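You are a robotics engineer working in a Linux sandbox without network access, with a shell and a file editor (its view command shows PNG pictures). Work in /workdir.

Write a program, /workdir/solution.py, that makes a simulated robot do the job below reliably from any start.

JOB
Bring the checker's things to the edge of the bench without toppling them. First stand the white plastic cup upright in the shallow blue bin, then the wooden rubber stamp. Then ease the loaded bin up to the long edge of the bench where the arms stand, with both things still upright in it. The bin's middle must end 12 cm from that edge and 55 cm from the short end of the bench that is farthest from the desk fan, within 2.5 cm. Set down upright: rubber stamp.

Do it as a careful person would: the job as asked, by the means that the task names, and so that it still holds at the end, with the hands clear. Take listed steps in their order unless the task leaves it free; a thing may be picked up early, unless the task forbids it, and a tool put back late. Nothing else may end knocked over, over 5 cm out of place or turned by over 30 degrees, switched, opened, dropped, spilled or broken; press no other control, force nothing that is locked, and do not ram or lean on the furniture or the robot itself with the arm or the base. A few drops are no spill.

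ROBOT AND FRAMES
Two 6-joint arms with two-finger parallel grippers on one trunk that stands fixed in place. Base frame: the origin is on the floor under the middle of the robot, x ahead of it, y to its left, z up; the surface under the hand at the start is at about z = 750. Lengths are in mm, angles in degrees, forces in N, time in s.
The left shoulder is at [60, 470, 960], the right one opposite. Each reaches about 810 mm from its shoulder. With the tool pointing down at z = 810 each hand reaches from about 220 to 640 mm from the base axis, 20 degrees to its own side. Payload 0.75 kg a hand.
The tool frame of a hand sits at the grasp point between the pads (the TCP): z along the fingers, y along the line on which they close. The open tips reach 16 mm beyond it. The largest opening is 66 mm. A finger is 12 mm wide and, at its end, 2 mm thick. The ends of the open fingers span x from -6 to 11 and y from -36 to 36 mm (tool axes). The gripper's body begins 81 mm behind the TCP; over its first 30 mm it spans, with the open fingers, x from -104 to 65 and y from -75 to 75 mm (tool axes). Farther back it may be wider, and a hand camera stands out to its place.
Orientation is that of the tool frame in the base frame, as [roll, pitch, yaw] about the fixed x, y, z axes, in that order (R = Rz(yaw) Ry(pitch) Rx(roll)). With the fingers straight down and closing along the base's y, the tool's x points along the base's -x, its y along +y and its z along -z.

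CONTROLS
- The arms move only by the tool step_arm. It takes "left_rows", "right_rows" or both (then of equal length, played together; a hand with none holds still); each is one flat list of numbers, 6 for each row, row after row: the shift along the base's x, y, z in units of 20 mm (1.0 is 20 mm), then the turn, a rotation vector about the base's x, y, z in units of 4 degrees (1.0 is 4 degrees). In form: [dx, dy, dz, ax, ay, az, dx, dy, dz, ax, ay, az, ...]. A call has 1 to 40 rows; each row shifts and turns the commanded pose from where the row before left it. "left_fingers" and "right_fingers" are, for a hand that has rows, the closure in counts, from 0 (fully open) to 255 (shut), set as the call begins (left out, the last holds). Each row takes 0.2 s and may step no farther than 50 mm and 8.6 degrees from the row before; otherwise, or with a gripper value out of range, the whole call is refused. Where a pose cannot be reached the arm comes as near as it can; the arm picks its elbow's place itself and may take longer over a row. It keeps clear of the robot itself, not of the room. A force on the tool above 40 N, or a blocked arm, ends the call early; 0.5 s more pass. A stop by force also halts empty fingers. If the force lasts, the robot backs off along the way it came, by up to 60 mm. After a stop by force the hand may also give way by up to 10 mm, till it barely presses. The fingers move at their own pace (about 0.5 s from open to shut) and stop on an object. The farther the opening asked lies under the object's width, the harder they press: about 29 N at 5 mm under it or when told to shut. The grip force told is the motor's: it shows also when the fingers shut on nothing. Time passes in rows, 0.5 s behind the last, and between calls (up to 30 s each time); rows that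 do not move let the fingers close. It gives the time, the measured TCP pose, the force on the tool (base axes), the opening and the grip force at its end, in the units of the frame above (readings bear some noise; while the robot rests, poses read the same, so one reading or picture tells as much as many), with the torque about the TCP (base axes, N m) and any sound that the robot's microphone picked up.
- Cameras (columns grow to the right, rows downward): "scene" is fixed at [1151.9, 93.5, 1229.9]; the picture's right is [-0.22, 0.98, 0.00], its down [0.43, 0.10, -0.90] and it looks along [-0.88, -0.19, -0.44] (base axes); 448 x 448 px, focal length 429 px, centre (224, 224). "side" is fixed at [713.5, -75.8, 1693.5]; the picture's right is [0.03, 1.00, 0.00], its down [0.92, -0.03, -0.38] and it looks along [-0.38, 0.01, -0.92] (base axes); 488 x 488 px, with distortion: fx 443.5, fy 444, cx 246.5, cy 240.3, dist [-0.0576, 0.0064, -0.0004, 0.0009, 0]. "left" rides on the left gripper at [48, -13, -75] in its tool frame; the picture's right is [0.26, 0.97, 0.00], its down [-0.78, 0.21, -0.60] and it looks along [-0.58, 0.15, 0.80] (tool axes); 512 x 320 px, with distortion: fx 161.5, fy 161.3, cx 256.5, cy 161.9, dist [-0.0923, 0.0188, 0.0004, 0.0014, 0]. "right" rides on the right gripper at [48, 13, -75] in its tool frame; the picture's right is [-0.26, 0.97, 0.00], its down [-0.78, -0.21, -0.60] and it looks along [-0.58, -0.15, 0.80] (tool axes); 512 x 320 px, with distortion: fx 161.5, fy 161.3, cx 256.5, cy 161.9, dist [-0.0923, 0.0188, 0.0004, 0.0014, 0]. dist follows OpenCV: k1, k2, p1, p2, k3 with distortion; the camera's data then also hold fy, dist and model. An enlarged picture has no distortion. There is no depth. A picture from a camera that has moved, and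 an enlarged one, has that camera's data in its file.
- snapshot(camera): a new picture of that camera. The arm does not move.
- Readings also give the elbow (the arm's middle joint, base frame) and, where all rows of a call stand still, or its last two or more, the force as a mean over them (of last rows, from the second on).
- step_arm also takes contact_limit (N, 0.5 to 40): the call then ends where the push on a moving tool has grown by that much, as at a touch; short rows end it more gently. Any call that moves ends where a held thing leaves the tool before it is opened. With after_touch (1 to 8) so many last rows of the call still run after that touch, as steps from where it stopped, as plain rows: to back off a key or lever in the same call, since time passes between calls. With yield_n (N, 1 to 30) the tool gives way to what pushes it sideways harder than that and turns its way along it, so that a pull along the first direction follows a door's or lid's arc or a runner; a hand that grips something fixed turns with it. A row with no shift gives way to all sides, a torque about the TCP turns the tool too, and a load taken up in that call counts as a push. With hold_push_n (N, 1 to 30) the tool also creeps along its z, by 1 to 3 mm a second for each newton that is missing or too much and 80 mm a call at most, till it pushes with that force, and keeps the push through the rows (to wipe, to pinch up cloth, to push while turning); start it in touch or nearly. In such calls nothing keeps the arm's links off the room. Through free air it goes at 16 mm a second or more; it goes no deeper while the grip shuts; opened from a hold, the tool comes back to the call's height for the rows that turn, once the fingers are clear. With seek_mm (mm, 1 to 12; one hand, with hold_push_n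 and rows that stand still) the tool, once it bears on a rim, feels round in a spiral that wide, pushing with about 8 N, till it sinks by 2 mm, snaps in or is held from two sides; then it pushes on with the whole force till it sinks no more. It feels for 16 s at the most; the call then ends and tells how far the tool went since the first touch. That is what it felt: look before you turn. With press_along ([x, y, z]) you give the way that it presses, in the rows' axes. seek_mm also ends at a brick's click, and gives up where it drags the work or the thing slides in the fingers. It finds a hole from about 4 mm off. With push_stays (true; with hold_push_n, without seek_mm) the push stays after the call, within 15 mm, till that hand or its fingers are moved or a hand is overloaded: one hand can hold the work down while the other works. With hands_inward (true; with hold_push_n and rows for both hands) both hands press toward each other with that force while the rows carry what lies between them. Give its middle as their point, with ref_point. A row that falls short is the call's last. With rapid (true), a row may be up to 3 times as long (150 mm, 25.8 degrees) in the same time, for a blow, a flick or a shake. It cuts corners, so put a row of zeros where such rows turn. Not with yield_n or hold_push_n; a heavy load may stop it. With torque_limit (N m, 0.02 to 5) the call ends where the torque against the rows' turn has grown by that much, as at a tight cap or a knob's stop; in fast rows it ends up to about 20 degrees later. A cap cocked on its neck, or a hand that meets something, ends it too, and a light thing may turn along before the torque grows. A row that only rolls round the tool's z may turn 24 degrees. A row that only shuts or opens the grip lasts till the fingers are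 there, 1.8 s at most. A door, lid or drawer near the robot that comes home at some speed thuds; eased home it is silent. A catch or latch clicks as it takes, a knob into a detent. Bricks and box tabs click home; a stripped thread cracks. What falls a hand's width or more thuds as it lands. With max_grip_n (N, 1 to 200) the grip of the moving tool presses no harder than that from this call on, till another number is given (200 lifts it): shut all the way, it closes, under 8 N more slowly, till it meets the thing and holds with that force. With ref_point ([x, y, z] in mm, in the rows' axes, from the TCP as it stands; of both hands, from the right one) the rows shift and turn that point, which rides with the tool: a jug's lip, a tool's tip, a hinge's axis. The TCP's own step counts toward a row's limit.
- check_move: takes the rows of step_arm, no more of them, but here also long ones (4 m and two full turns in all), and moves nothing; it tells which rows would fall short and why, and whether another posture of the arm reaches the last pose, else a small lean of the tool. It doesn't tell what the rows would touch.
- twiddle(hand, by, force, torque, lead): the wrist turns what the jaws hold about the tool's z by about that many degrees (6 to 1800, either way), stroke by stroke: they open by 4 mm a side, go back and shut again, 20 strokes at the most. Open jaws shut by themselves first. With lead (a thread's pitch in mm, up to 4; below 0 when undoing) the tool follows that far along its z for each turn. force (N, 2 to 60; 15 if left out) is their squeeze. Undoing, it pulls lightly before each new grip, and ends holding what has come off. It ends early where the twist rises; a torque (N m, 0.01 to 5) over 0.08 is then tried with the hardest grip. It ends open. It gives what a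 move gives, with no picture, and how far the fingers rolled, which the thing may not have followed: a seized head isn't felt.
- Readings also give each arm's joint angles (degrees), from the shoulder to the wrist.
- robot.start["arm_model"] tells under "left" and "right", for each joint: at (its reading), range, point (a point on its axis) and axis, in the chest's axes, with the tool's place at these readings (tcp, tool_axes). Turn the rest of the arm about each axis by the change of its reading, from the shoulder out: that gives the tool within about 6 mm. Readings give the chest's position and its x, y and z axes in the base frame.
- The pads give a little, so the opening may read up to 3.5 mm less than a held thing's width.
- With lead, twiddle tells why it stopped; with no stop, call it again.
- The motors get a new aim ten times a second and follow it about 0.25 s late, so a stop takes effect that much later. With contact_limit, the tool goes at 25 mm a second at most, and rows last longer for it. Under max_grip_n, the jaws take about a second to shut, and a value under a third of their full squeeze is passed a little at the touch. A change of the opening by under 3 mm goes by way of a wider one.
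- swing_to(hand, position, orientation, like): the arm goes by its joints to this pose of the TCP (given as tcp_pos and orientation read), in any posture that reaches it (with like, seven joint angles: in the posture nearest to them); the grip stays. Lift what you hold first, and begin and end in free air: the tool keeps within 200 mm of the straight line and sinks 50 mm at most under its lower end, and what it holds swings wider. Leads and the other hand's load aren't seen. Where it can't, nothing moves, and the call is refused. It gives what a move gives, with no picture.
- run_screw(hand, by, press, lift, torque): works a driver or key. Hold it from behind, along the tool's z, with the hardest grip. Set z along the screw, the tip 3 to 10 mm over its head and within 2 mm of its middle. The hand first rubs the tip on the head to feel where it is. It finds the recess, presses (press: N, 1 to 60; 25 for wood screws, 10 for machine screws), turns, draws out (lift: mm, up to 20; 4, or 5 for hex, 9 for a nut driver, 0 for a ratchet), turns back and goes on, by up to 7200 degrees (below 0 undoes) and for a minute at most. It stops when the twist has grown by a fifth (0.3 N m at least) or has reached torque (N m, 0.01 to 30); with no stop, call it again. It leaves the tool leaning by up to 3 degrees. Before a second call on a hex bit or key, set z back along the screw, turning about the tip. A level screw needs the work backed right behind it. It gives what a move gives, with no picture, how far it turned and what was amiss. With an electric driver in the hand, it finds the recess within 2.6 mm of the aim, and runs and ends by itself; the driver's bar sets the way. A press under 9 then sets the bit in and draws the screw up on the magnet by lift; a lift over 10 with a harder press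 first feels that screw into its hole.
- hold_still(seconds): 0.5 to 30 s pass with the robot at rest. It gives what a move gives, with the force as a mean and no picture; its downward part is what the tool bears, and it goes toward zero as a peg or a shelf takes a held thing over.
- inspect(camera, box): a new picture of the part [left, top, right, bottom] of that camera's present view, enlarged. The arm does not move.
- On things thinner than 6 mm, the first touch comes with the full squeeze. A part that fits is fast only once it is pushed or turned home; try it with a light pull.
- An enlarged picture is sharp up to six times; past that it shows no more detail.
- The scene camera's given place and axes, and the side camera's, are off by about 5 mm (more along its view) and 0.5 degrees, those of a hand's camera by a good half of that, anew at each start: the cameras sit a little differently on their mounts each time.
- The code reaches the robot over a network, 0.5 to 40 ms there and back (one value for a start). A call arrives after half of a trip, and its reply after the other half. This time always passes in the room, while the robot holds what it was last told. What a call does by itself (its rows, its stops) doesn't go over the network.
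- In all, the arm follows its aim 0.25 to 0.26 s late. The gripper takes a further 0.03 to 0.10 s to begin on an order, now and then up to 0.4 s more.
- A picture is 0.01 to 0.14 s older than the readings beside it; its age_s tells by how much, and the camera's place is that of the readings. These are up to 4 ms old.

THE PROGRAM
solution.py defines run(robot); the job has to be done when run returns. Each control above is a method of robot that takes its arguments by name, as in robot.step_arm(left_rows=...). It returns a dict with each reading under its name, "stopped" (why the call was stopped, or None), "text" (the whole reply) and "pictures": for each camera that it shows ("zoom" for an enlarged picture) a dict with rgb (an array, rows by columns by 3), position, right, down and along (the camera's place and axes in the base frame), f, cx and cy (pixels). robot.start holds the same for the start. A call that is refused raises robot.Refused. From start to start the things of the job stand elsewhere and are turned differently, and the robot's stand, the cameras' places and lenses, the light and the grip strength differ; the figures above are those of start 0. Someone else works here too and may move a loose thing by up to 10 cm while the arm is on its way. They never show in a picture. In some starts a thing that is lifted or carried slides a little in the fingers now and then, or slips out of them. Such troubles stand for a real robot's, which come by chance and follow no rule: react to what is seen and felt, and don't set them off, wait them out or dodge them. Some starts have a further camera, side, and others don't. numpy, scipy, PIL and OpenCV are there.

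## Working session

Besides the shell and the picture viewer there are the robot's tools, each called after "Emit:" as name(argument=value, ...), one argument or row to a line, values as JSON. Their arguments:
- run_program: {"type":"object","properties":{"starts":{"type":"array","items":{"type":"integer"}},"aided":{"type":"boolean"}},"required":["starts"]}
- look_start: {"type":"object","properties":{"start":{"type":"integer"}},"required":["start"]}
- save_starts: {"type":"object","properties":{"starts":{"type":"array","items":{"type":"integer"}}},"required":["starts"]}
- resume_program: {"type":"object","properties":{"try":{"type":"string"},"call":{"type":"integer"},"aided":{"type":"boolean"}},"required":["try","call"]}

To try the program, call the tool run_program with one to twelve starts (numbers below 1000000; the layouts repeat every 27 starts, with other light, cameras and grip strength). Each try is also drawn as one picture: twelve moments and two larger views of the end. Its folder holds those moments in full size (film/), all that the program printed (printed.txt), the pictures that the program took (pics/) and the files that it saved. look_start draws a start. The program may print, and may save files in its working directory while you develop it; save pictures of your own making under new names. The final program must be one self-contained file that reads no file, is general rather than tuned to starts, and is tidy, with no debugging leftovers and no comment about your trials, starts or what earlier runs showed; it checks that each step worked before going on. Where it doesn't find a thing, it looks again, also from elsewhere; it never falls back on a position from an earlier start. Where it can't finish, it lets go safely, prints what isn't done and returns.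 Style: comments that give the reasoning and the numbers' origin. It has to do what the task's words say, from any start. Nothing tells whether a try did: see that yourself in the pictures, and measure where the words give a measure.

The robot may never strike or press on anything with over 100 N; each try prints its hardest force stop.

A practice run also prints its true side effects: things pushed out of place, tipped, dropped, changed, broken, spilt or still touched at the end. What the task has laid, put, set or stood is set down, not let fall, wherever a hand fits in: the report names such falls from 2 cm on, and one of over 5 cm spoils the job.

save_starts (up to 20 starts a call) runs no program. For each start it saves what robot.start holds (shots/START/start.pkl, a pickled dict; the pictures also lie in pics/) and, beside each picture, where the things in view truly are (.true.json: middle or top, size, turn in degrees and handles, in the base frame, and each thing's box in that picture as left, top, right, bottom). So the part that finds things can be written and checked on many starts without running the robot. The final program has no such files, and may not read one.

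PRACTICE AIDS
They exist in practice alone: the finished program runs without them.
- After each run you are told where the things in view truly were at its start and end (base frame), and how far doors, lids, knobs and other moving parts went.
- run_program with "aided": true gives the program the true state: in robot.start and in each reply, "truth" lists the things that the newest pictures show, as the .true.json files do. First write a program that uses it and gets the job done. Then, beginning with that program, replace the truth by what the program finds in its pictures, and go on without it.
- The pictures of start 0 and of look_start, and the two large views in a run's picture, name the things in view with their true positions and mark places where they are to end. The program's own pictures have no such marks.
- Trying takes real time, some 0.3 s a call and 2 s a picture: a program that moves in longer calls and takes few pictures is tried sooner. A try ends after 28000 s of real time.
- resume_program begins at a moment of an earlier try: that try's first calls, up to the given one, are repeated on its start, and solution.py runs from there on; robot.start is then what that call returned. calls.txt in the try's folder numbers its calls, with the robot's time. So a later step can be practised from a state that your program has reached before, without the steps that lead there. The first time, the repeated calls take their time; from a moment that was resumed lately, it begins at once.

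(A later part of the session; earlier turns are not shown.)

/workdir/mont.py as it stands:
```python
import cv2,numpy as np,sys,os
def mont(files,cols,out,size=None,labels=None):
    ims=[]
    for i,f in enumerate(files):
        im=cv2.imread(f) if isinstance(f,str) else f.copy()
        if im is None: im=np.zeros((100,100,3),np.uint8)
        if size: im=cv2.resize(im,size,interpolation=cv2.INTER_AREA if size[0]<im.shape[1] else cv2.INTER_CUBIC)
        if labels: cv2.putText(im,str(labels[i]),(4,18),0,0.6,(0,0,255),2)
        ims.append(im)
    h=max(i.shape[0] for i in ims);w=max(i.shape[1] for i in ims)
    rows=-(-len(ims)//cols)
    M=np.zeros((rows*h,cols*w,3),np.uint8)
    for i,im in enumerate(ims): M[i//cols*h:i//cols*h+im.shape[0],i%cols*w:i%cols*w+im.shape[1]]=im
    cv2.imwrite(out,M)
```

View /workdir/v/scene_a.png

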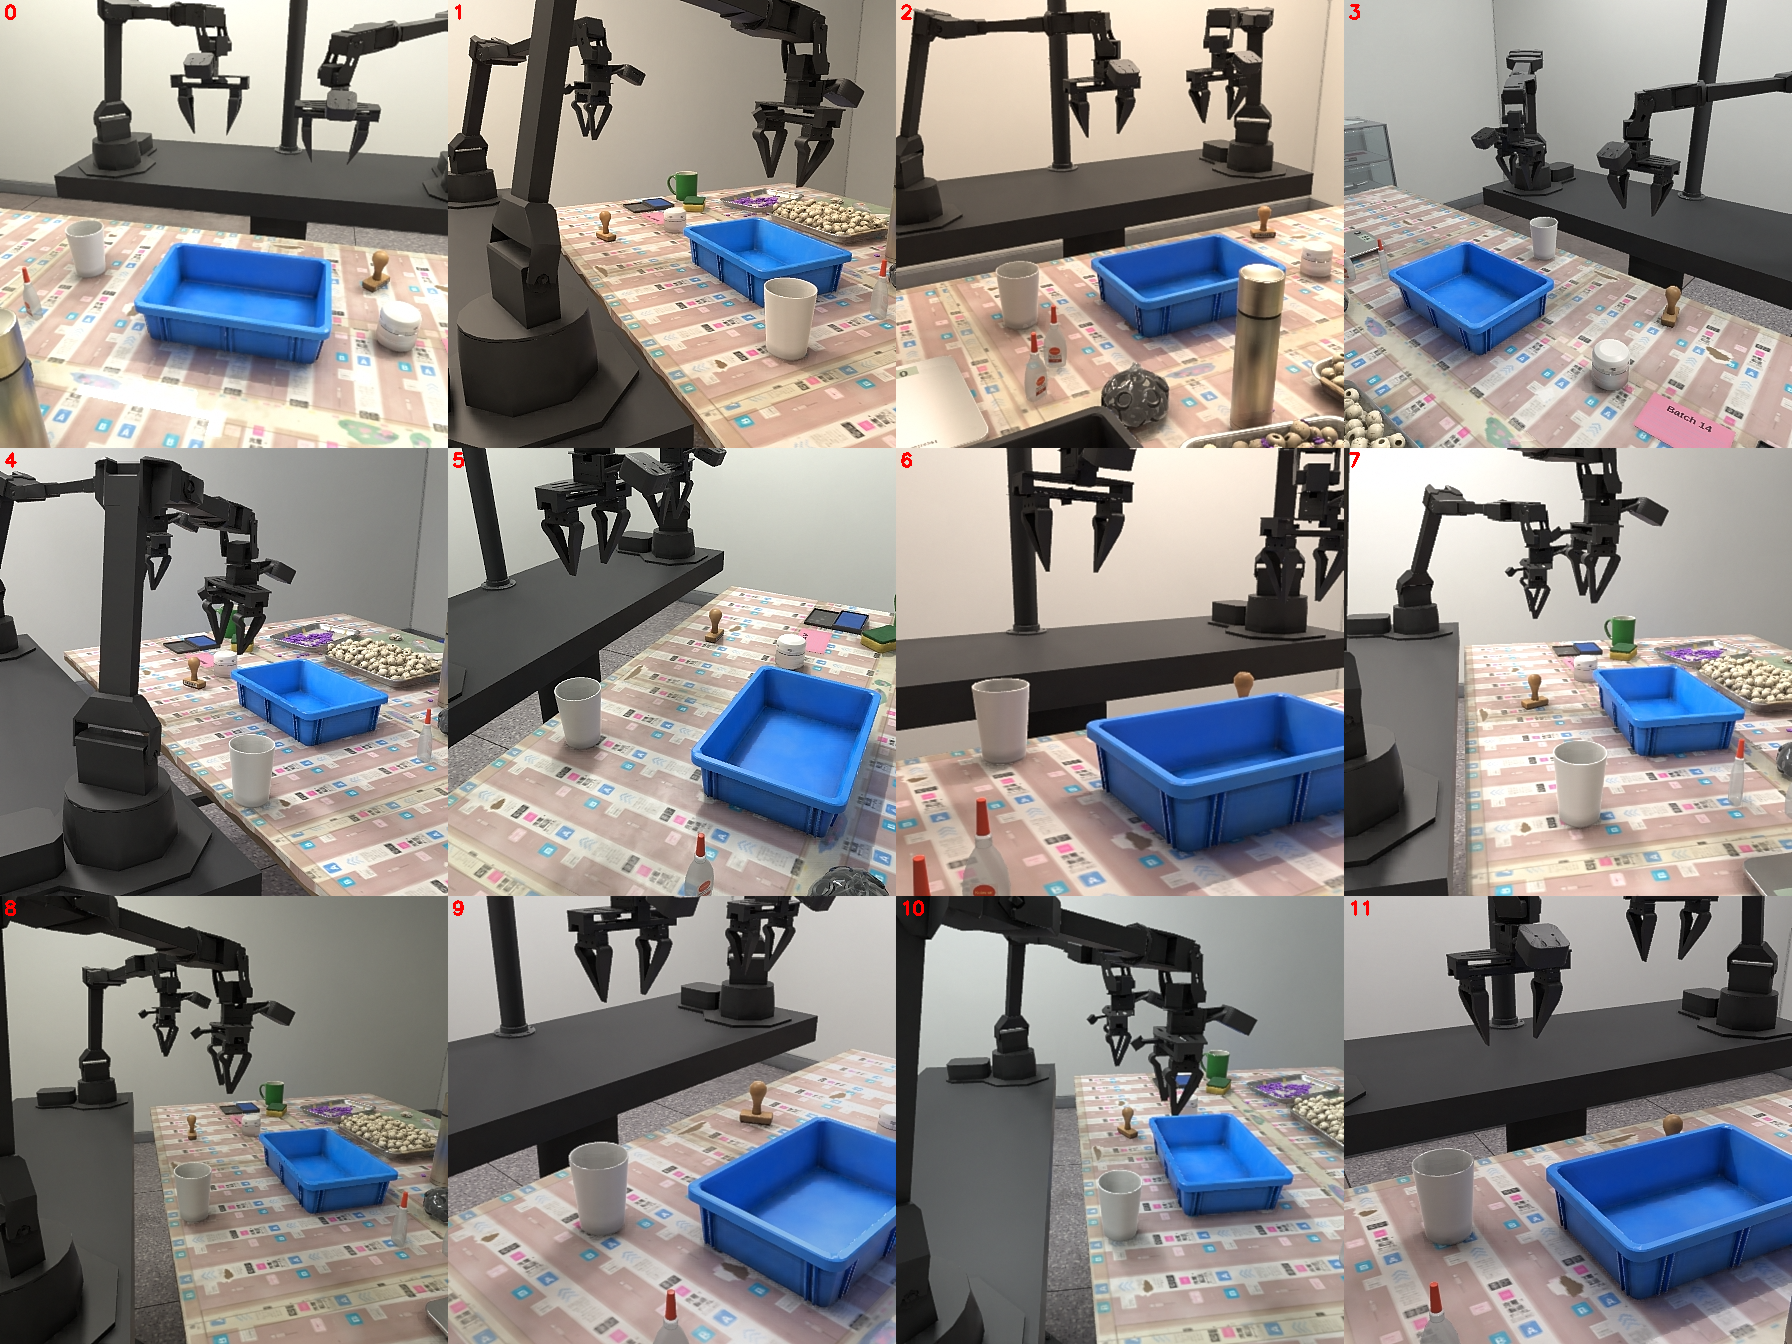

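View /workdir/v/scene_b.png

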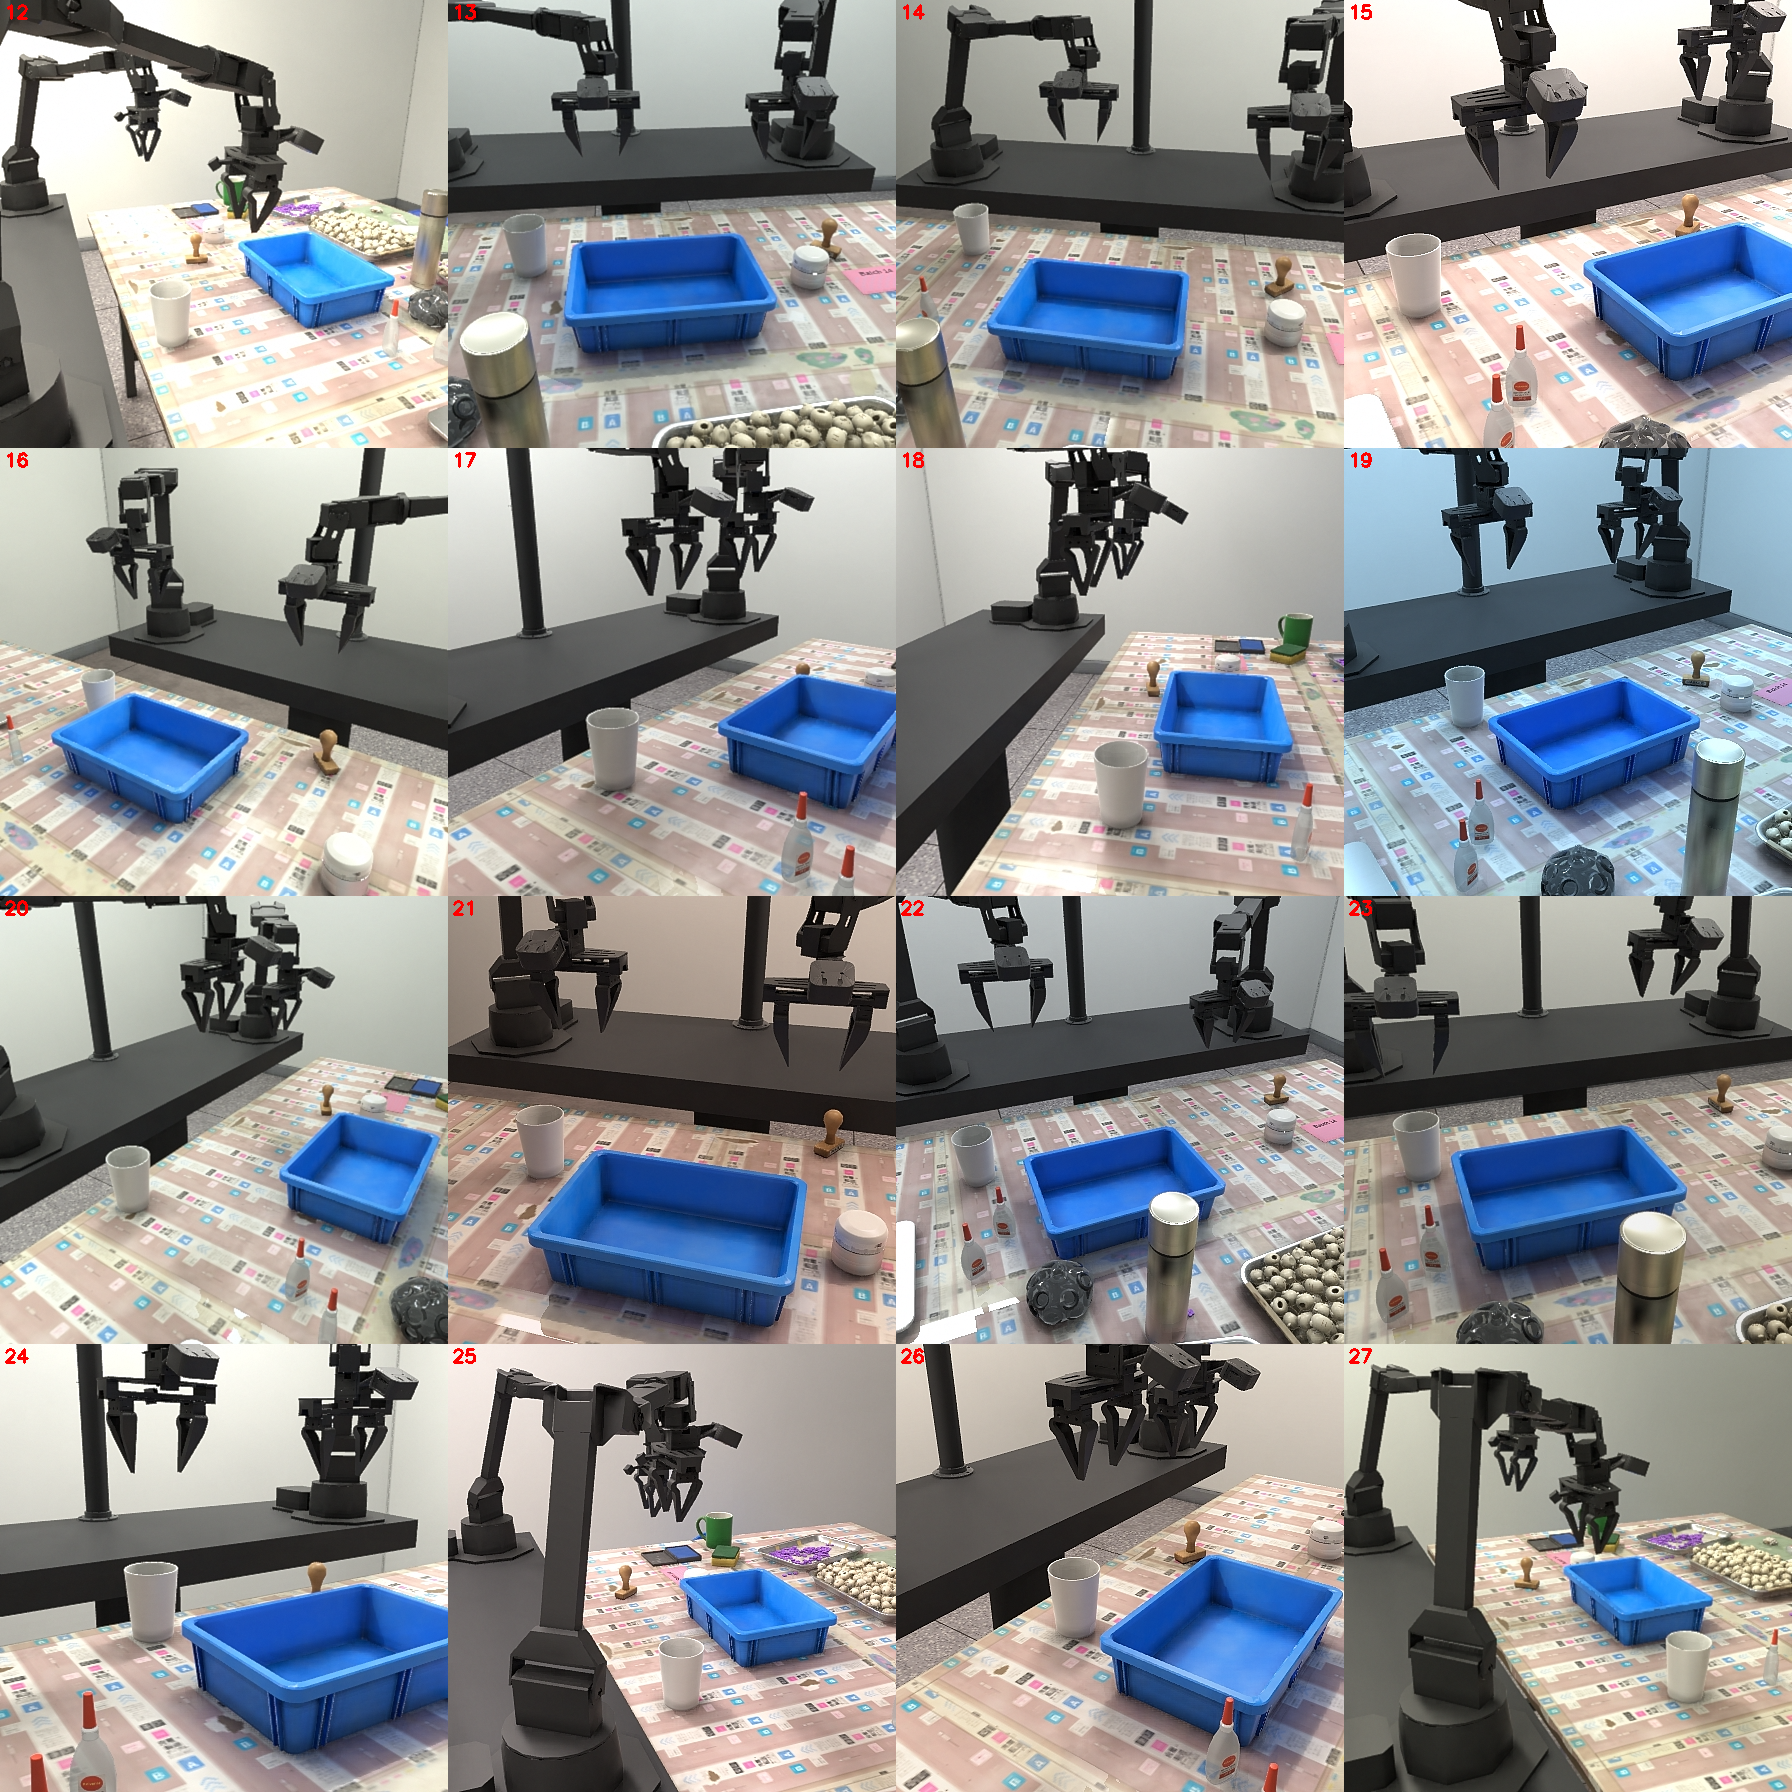

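View /workdir/v/side_a.png

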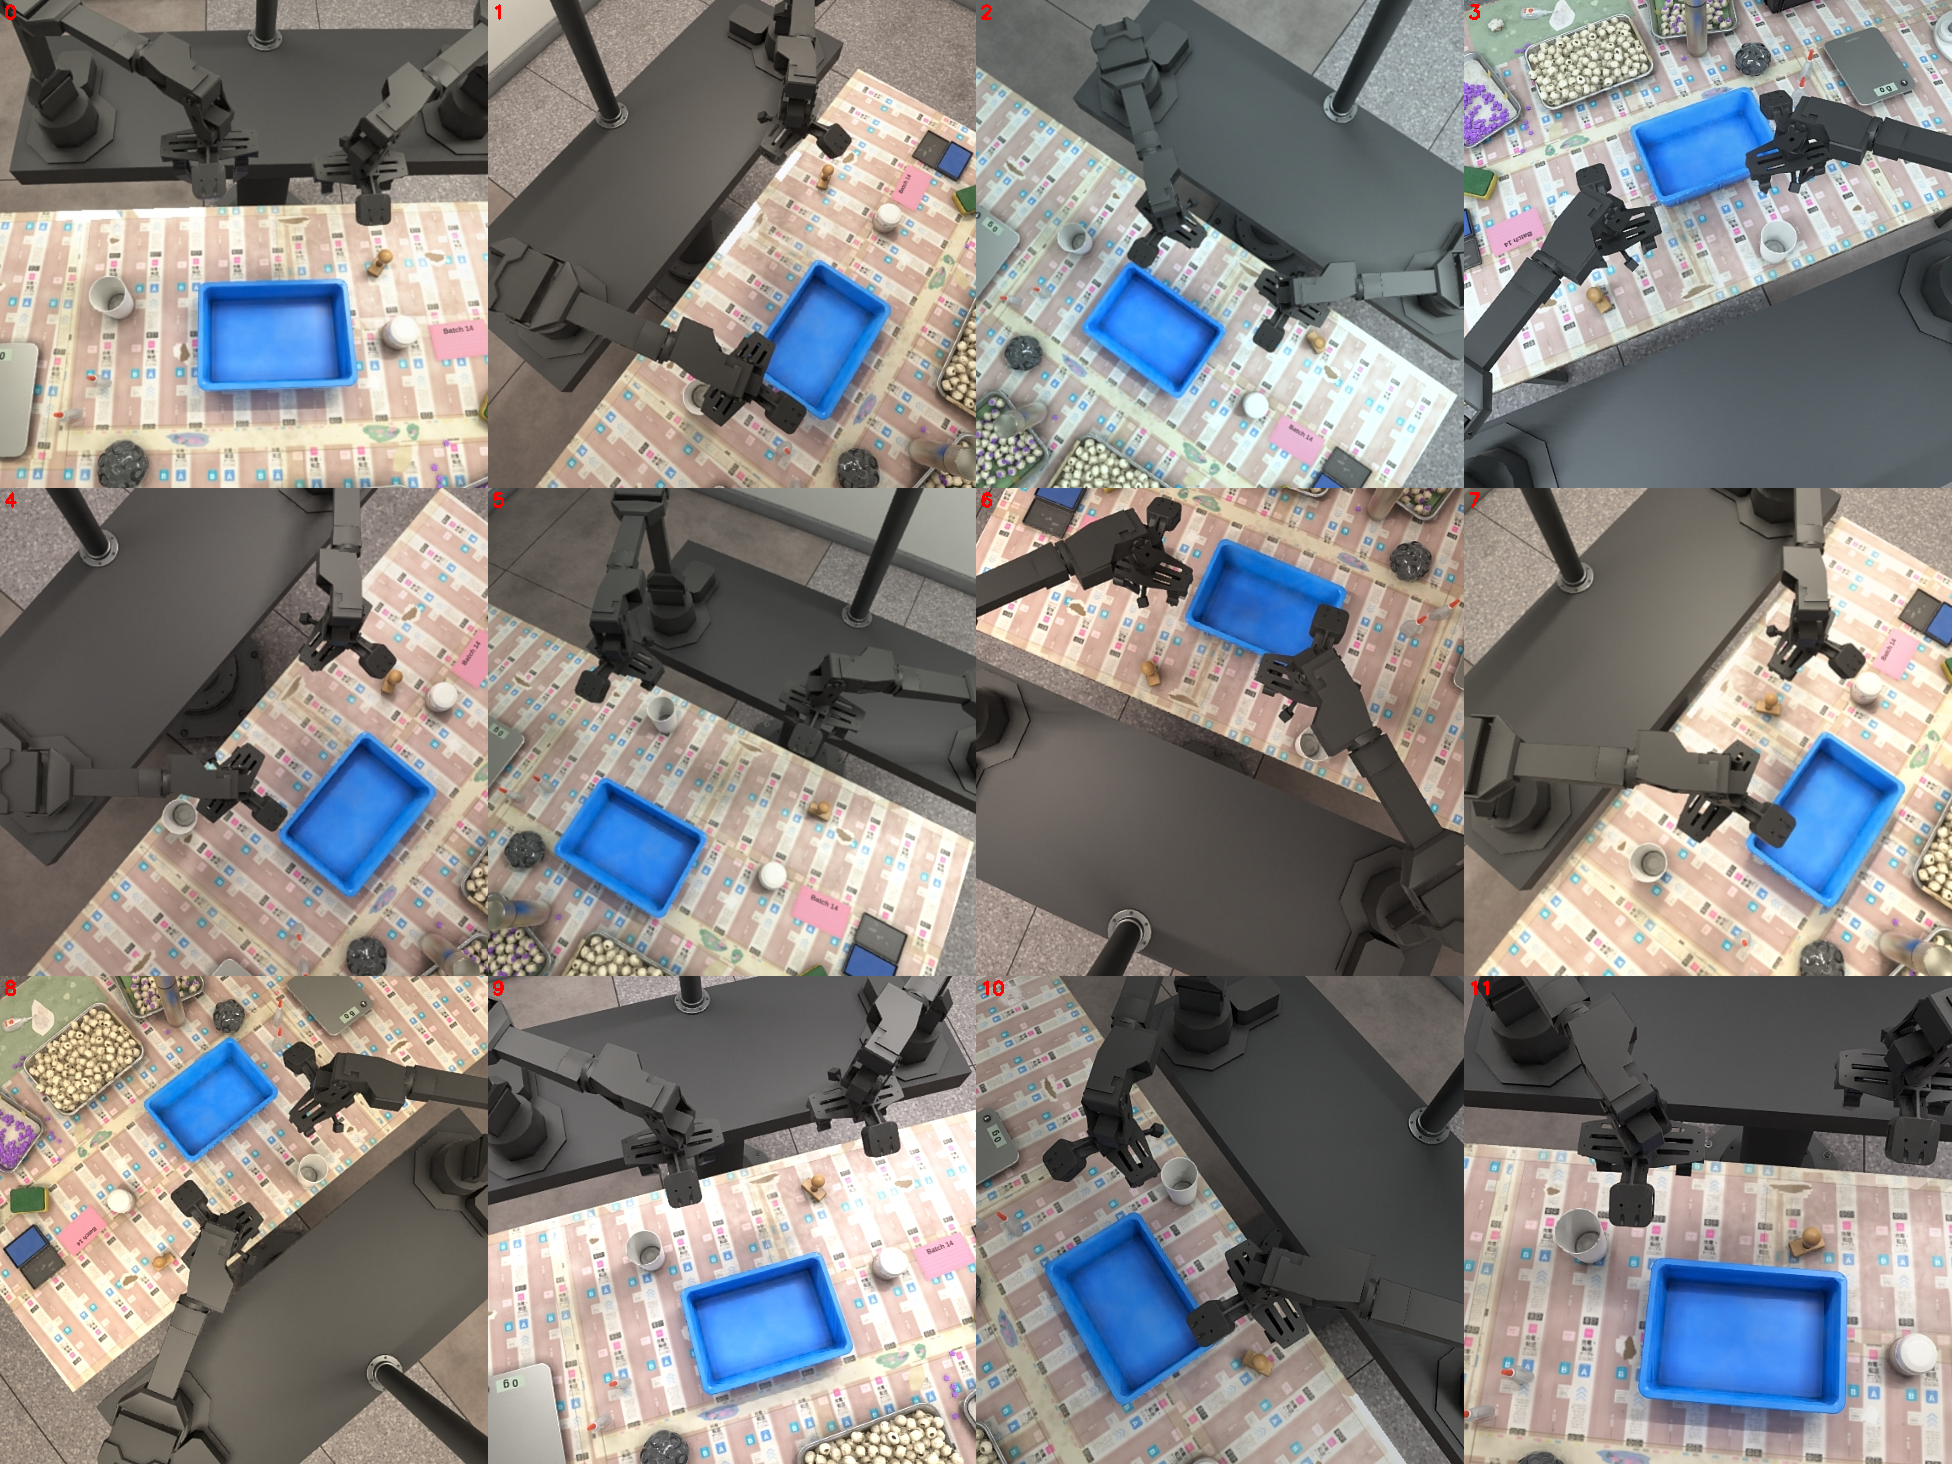

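```bash
cd /workdir; cat > lst.py <<'E'
import json,glob,pickle,sys,os
def truth(s):
    T={}
    for f in glob.glob(f'shots/{s}/pics/*.true.json'):
        for t in json.load(open(f))['things']: T[t['name']]=t
    return T
if __name__=='__main__':
  names=set()
  for s in sorted(int(x) for x in os.listdir('shots')):
    T=truth(s); names|=set(T)
    d=pickle.load(open(f'shots/{s}/start.pkl','rb'))
    g=lambda n:[int(v) for v in T[n].get('centre',T[n].get('top'))[:2]] if n in T else None
    b=g('bare bench strip')
    print(s,'side' in d['pictures'],'strip',b,'cup',g('reject cup'),'stamp',g('rubber stamp'),T['rubber stamp']['yaw'],'bin',g('shallow bin'),T['shallow bin']['yaw'],'goal',[b[0]-10,b[1]+230])
  print(names)
E
python3 lst.py
```

```text
0 True strip [370, -100] cup [475, -343] stamp [398, 232] 142.0 bin [555, -13] 180.0 goal [360, 130]
1 True strip [370, -150] cup [426, -432] stamp [359, 212] 106.0 bin [567, -171] 180.0 goal [360, 80]
2 True strip [370, -100] cup [477, -367] stamp [337, 293] 65.0 bin [545, -66] -180.0 goal [360, 130]
3 True strip [370, -150] cup [299, -192] stamp [340, 204] 15.0 bin [578, -143] -180.0 goal [360, 80]
4 True strip [420, -100] cup [328, -334] stamp [493, 209] -69.0 bin [617, -82] -180.0 goal [410, 130]
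5 True strip [370, -250] cup [330, -339] stamp [357, 139] 91.0 bin [653, -225] 180.0 goal [360, -20]
6 True strip [370, -50] cup [295, -202] stamp [306, 191] -140.0 bin [534, 8] 180.0 goal [360, 180]
7 True strip [320, -150] cup [348, -407] stamp [346, 29] -156.0 bin [583, -116] 180.0 goal [310, 80]
8 True strip [370, -100] cup [294, -189] stamp [359, 264] 83.0 bin [611, -108] 180.0 goal [360, 130]
9 True strip [370, -100] cup [395, -250] stamp [340, 151] -151.0 bin [599, -51] 180.0 goal [360, 130]
10 True strip [370, -50] cup [296, -191] stamp [366, 191] 119.0 bin [509, -31] -180.0 goal [360, 180]
11 True strip [370, -150] cup [415, -338] stamp [384, 29] -65.0 bin [547, -68] -180.0 goal [360, 80]
12 True strip [370, -150] cup [304, -231] stamp [457, 76] 169.0 bin [633, -166] 180.0 goal [360, 80]
13 True strip [320, -50] cup [405, -208] stamp [416, 374] 44.0 bin [554, 32] 180.0 goal [310, 180]
14 True strip [320, 0] cup [321, -305] stamp [367, 360] -47.0 bin [556, 31] 180.0 goal [310, 230]
15 True strip [320, -100] cup [330, -405] stamp [315, 99] -61.0 bin [553, -59] 180.0 goal [310, 130]
16 True strip [370, -100] cup [418, -372] stamp [325, 134] -135.0 bin [509, -134] 180.0 goal [360, 130]
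17 True strip [370, -50] cup [344, -289] stamp [423, 199] -140.0 bin [548, -28] 180.0 goal [360, 180]
18 True strip [370, -50] cup [401, -282] stamp [385, 185] -77.0 bin [535, -21] 180.0 goal [360, 180]
19 True strip [370, -150] cup [304, -274] stamp [433, 211] 43.0 bin [550, -155] -180.0 goal [360, 80]
20 True strip [370, -150] cup [298, -392] stamp [439, 181] 116.0 bin [625, -111] -180.0 goal [360, 80]
21 True strip [320, -100] cup [417, -233] stamp [223, 208] 151.0 bin [558, 27] -180.0 goal [310, 130]
22 True strip [320, -100] cup [410, -389] stamp [365, 352] -91.0 bin [586, -159] 180.0 goal [310, 130]
23 True strip [370, -100] cup [394, -361] stamp [331, 272] 2.0 bin [576, -167] 180.0 goal [360, 130]
24 True strip [370, -50] cup [314, -113] stamp [339, 169] 75.0 bin [572, -1] -180.0 goal [360, 180]
25 True strip [320, -150] cup [298, -228] stamp [347, 258] -142.0 bin [532, -27] 180.0 goal [310, 80]
26 True strip [370, -100] cup [335, -234] stamp [357, 78] -110.0 bin [552, -180] 180.0 goal [360, 130]
27 True strip [370, -100] cup [475, -343] stamp [398, 232] 142.0 bin [555, -13] 180.0 goal [360, 130]
28 True strip [370, -150] cup [426, -432] stamp [359, 212] 106.0 bin [567, -171] 180.0 goal [360, 80]
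29 True strip [370, -100] cup [477, -367] stamp [337, 293] 65.0 bin [545, -66] 180.0 goal [360, 130]
30 True strip [370, -150] cup [299, -192] stamp [340, 204] 15.0 bin [578, -143] 180.0 goal [360, 80]
31 True strip [420, -100] cup [328, -334] stamp [493, 209] -69.0 bin [617, -82] 180.0 goal [410, 130]
32 True strip [370, -250] cup [330, -339] stamp [357, 139] 91.0 bin [653, -225] 180.0 goal [360, -20]
33 True strip [370, -50] cup [295, -202] stamp [306, 191] -140.0 bin [534, 8] -180.0 goal [360, 180]
34 True strip [320, -150] cup [348, -407] stamp [346, 29] -156.0 bin [583, -116] 180.0 goal [310, 80]
35 True strip [370, -100] cup [294, -189] stamp [359, 264] 83.0 bin [611, -108] 180.0 goal [360, 130]
36 True strip [370, -100] cup [395, -250] stamp [340, 151] -151.0 bin [599, -51] 180.0 goal [360, 130]
37 True strip [370, -50] cup [296, -191] stamp [366, 191] 119.0 bin [509, -31] -180.0 goal [360, 180]
38 True strip [370, -150] cup [415, -338] stamp [384, 29] -65.0 bin [547, -68] -180.0 goal [360, 80]
39 True strip [370, -150] cup [304, -231] stamp [457, 76] 169.0 bin [633, -166] 180.0 goal [360, 80]
{'nozzle cap', 'plastic flower', 'dial', 'bench scale', 'sponge', 'flask lid', 'shallow blue bin', 'bare bench strip', 'fresh glue bottle', 'shallow bin', 'bench scale tare button', 'plain toy head', 'clockwork timer', 'tyre bag', 'batch card', 'reject cup', 'vacuum flask', 'ink pad', 'rubber stamp'}
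```

```bash
cd /workdir; python3 -c "
from mont import *
mont([f'runs/002_start1/pics/000_{c}.png' for c in ['scene','side','left','right']],2,'v/a.png')
mont([f'shots/{s}/pics/000_{c}.png' for s in [2,3,13,19] for c in ['left','right']],2,'v/b.png',size=(768,480))
"
```

```text
(no output)
```

View /workdir/v/a.png

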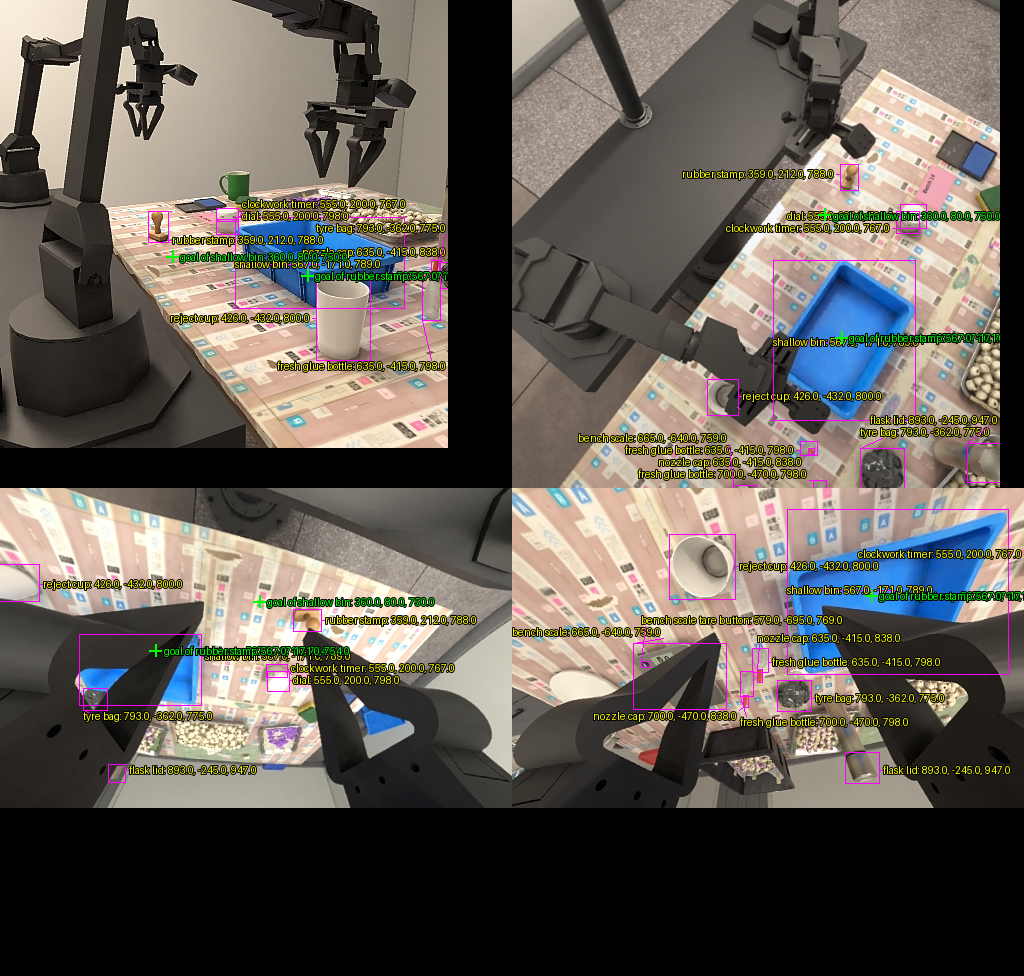

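View /workdir/v/b.png

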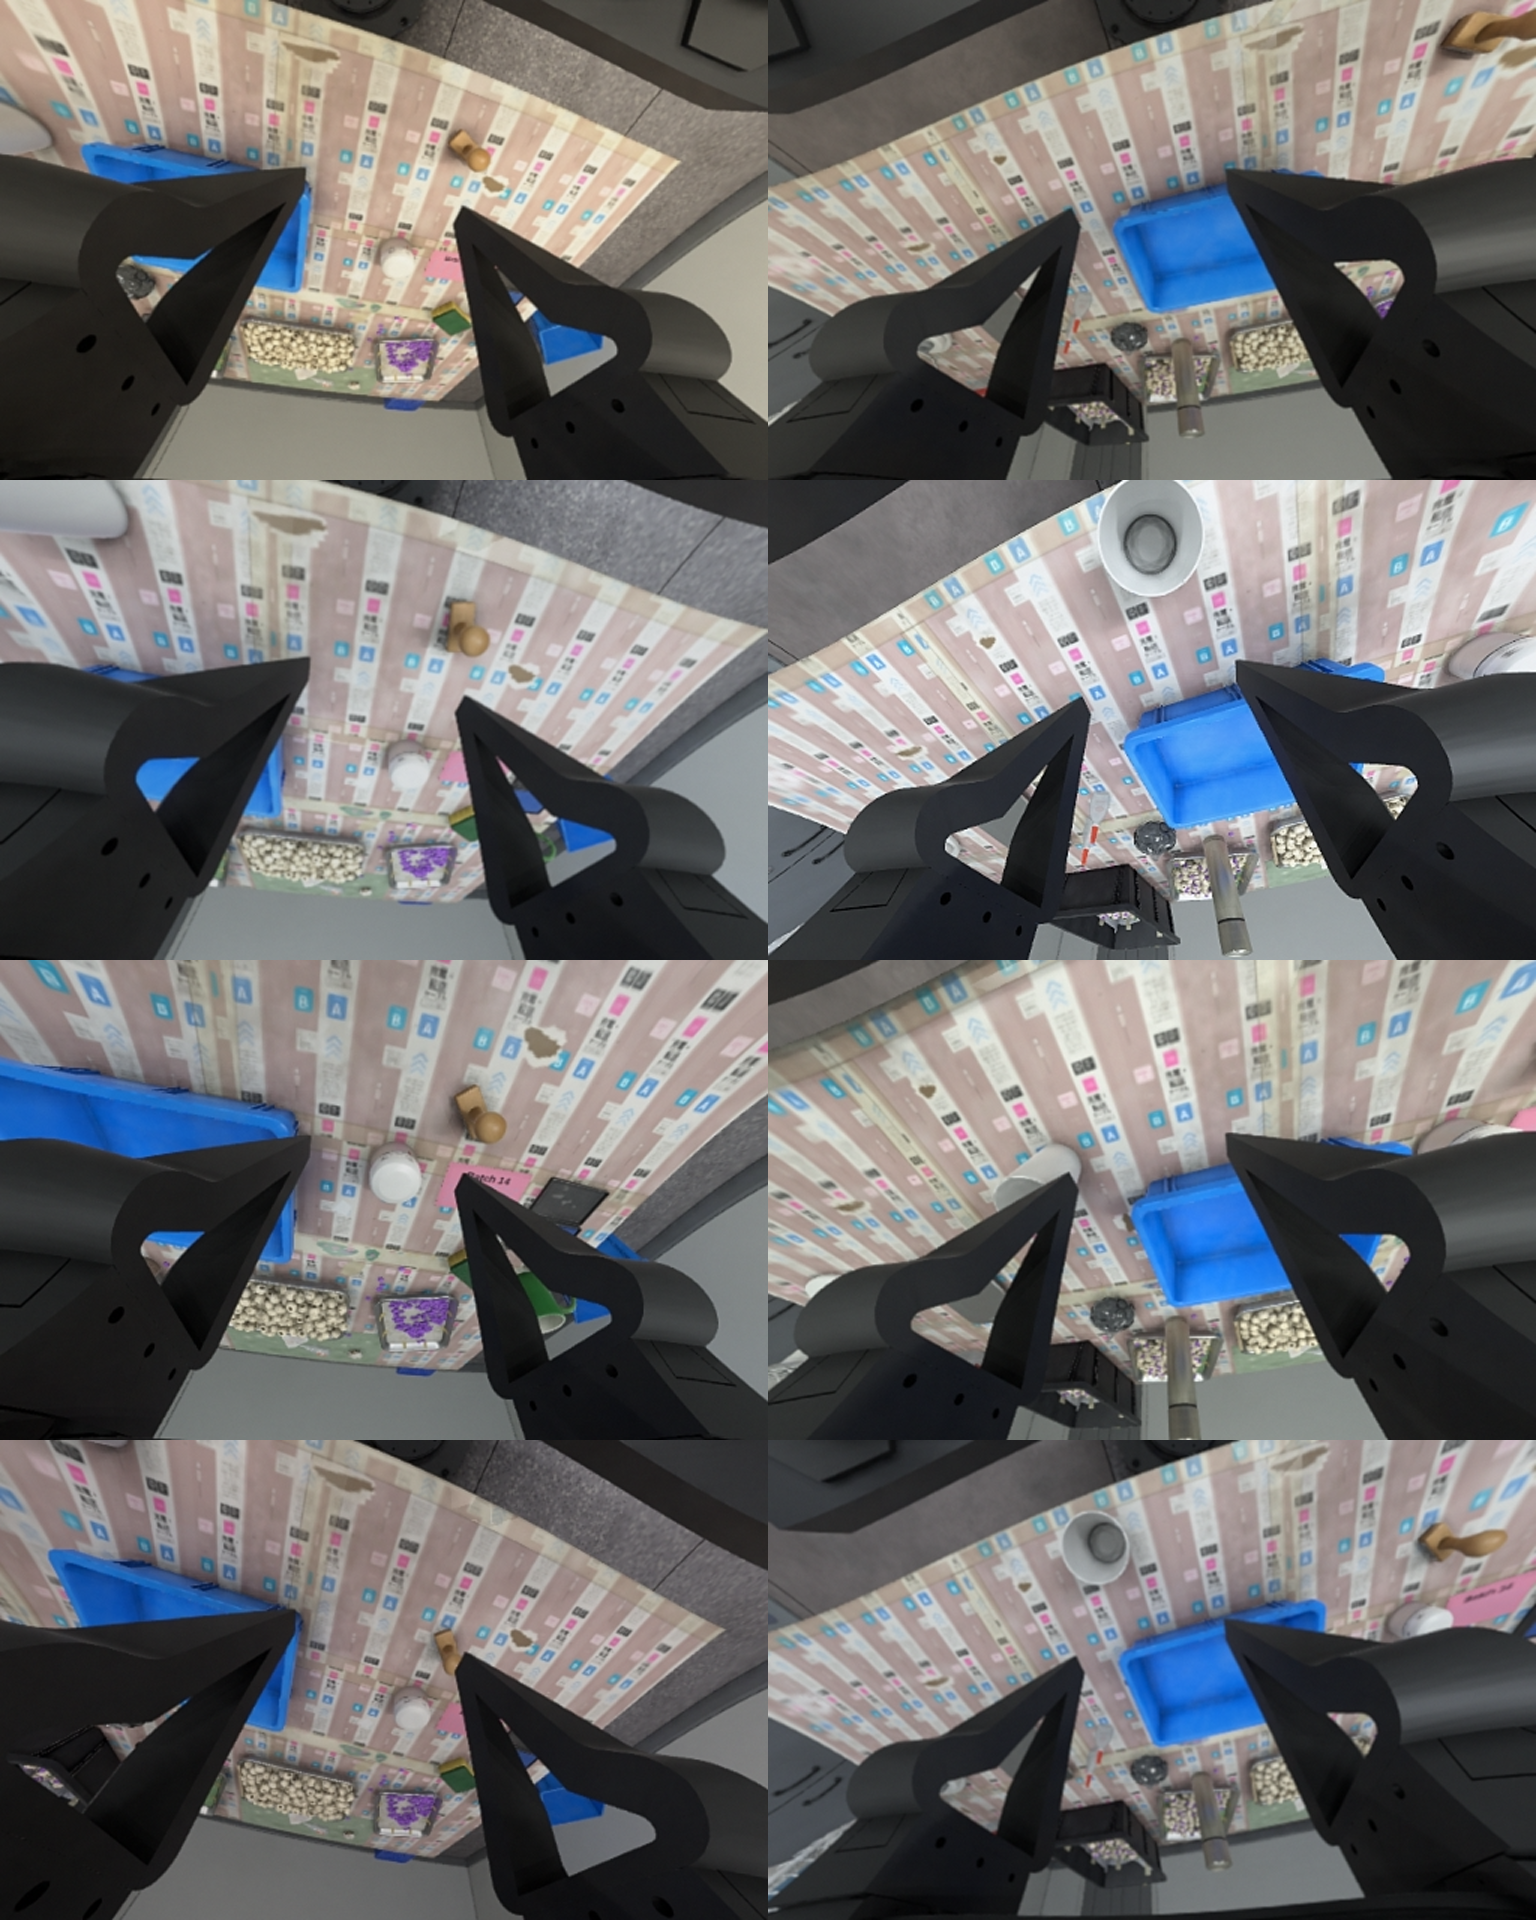

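```bash
cd /workdir; cat > solution.py <<'E'
import numpy as np, pickle, time, os
from scipy.spatial.transform import Rotation as Rot
def run(robot):
    log=[robot.start]
    print(os.getcwd(), os.cpu_count(), [a for a in dir(robot) if not a.startswith('__')])
    def call(name,**k):
        t=time.time()
        r=getattr(robot,name)(**k); log.append(r)
        print('==',name,{a:(b if not a.endswith('rows') else len(b)//6) for a,b in k.items()},'real',round(time.time()-t,2),list(r.get('pictures',{})))
        print(r['text'])
        return r
    r=call('step_arm',left_rows=[0,0,1,0,0,0]*4)
    print(list(r))
    r=call('step_arm',left_rows=[0,0,0,0,0,0]*2)
    r=call('step_arm',left_rows=[0,0,0,0,0,0]*2)
    r=call('step_arm',left_rows=[0,2,0,0,0,0]*5,right_rows=[0,-2,0,0,0,0]*5)
    r=call('check_move',left_rows=[20,0,0,0,0,0])
    print(r)
    r=call('snapshot',camera='left')
    r=call('inspect',camera='left',box=[128,0,384,160])
    print({k:v if k!='rgb' else v.shape for k,v in r['pictures']['zoom'].items()})
    r=call('inspect',camera='scene',box=[0,200,448,448])
    print({k:v if k!='rgb' else v.shape for k,v in r['pictures']['zoom'].items()})
    r=call('swing_to',hand='right',position=[400,-600,1100],orientation=[180,-40,100])
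    r=call('snapshot',camera='right')
    r=call('hold_still',seconds=0.5)
    r=call('step_arm',left_rows=[0,0,0,0,0,0]*1,left_fingers=255)
    r=call('step_arm',left_rows=[0,0,0,0,0,0]*1,left_fingers=128)
    pickle.dump(log,open('log.pkl','wb'))
E
```

```text
(no output)
```

Emit:
run_program(
  starts=[0],
)

```text
start 0: the program ran to its end; ended at 10 s after 13 calls; force stops 0; side effects: none; picture: runs/004_start0/film.png
truly, at the start (base frame, mm): reject cup middle [475.0, -343.0, 800.0], turned 58.0 degrees; shallow blue bin top [555.0, -13.0, 754.0], turned 180.0 degrees; rubber stamp middle [398.0, 232.0, 788.0], turned 142.0 degrees; shallow bin middle [555.0, -13.0, 789.0], turned 180.0 degrees; bare bench strip top [370.0, -100.0, 750.0], turned 90.0 degrees; dial middle [555.0, 250.0, 798.0], turned to 0.0 degrees (shut 0.0, open 355.0); clockwork timer middle [555.0, 250.0, 767.0], turned -110.0 degrees; batch card middle [570.0, 390.0, 751.0], turned 94.0 degrees; nozzle cap middle [635.0, -365.0, 838.0], turned 65.0 degrees
truly, at the end (base frame, mm): reject cup middle [475.0, -343.0, 800.0], turned 58.0 degrees; shallow blue bin top [555.0, -13.0, 754.0], turned 180.0 degrees; rubber stamp middle [398.0, 232.0, 788.0], turned 142.0 degrees; shallow bin middle [555.0, -13.0, 789.0], turned 180.0 degrees; bare bench strip top [370.0, -100.0, 750.0], turned 90.0 degrees; dial middle [555.0, 250.0, 798.0], turned to 0.0 degrees (shut 0.0, open 355.0); clockwork timer middle [555.0, 250.0, 767.0], turned -110.0 degrees; desk fan vanes middle [661.0, -877.0, 1015.0], turned to 0.0 degrees (shut 0.0, open 180.0); batch card middle [570.0, 390.0, 751.0], turned 94.0 degrees; nozzle cap middle [635.0, -365.0, 838.0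], turned 65.0 degrees; bench scale middle [665.0, -590.0, 759.0], turned -90.0 degrees; nozzle cap middle [700.0, -420.0, 838.0], turned 115.0 degrees
truly, parts that move: dial turns from 0 (shut) to 355 (open) degrees: 0 at the start, 0 to 0 on the way, 0 at the end; desk fan vanes turns from 0 (shut) to 180 (open) degrees: 0 at the start, 0 to 0 on the way, 0 at the end
on: [179.3, -1.4, 180.0]
left_wrist_force: [9.6, -6.2, 4.5]
left_mean force: [10.44, -7.22, 4.83]
left_torque: [0.25, 0.18, 0.02]
left_finger_gap: 66.0
left_finger_force: 0.0
left_joint angles: [29.4, -7.0, 0.0, 96.7, 0.1, 91.9, 29.4]
left_elbow: [77.3, 457.1, 1262.7]
right_tcp_pos: [399.9, -599.5, 1095.6]
right_orientation: [-179.4, -40.0, 99.7]
right_wrist_force: [-10.0, 8.4, -6.1]
right_mean force: [-10.86, 8.95, -6.04]
right_torque: [-0.23, -0.14, -0.14]
right_finger_gap: 65.8
right_finger_force: 0.0
right_joint angles: [-35.2, 17.1, 0.0, 69.2, 31.5, 120.6, 54.6]
right_elbow: [180.6, -551.9, 1227.1]
chest position: [-0.1, 0.1, 960.1]
chest axes: [[1.0, 0.0, 0.0], [0.0, 1.0, 0.0], [0.0, 0.0, 1.0]]
== step_arm {'left_rows': 1, 'left_fingers': 255} real 0.76 []
t: 8.7
left_tcp_pos: [336.4, 314.6, 1067.3]
left_orientation: [179.7, -1.3, -180.0]
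left_wrist_force: [10.0, -6.1, 4.2]
left_mean force: [9.62, -6.87, 4.28]
left_torque: [0.18, 0.06, 0.01]
left_finger_gap: 0.0
left_finger_force: 22.9
left_joint angles: [29.1, -7.2, 0.0, 96.9, 0.4, 91.6, 29.0]
left_elbow: [77.4, 462.2, 1266.3]
right_tcp_pos: [399.9, -599.6, 1095.6]
right_orientation: [-179.5, -40.0, 99.7]
right_wrist_force: [-9.4, 7.8, -5.3]
right_mean force: [-10.04, 7.77, -5.45]
right_torque: [-0.21, -0.13, -0.12]
right_finger_gap: 65.8
right_finger_force: 0.0
right_joint angles: [-35.2, 17.1, 0.0, 69.2, 31.5, 120.7, 54.6]
right_elbow: [180.6, -551.9, 1227.1]
left joints allow a turn about the tool's z of: [200.0, -140.0]
chest position: [-0.1, 0.1, 960.1]
chest axes: [[1.0, 0.0, 0.0], [0.0, 1.0, 0.0], [0.0, 0.0, 1.0]]
== step_arm {'left_rows': 1, 'left_fingers': 128} real 0.7 []
t: 9.7
left_tcp_pos: [336.2, 314.7, 1067.3]
left_orientation: [179.7, -1.3, -180.0]
left_wrist_force: [6.2, -2.1, -1.2]
left_mean force: [7.06, -3.59, 0.59]
left_torque: [-0.11, -0.27, -0.02]
left_finger_gap: 32.8
left_finger_force: 0.1
left_joint angles: [29.1, -7.2, 0.0, 96.9, 0.4, 91.7, 29.0]
left_elbow: [77.4, 462.2, 1266.3]
right_tcp_pos: [399.9, -599.7, 1095.7]
right_orientation: [-179.5, -40.0, 99.7]
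right_wrist_force: [-9.6, 7.2, -3.9]
right_mean force: [-9.44, 7.6, -4.69]
right_torque: [-0.21, -0.11, -0.13]
right_finger_gap: 65.8
right_finger_force: 0.1
right_joint angles: [-35.2, 17.1, 0.0, 69.2, 31.5, 120.7, 54.6]
right_elbow: [180.6, -551.9, 1227.1]
left joints allow a turn about the tool's z of: [200.0, -140.0]
chest position: [-0.1, 0.1, 960.1]
chest axes: [[1.0, 0.0, 0.0], [0.0, 1.0, 0.0], [0.0, 0.0, 1.0]]
```

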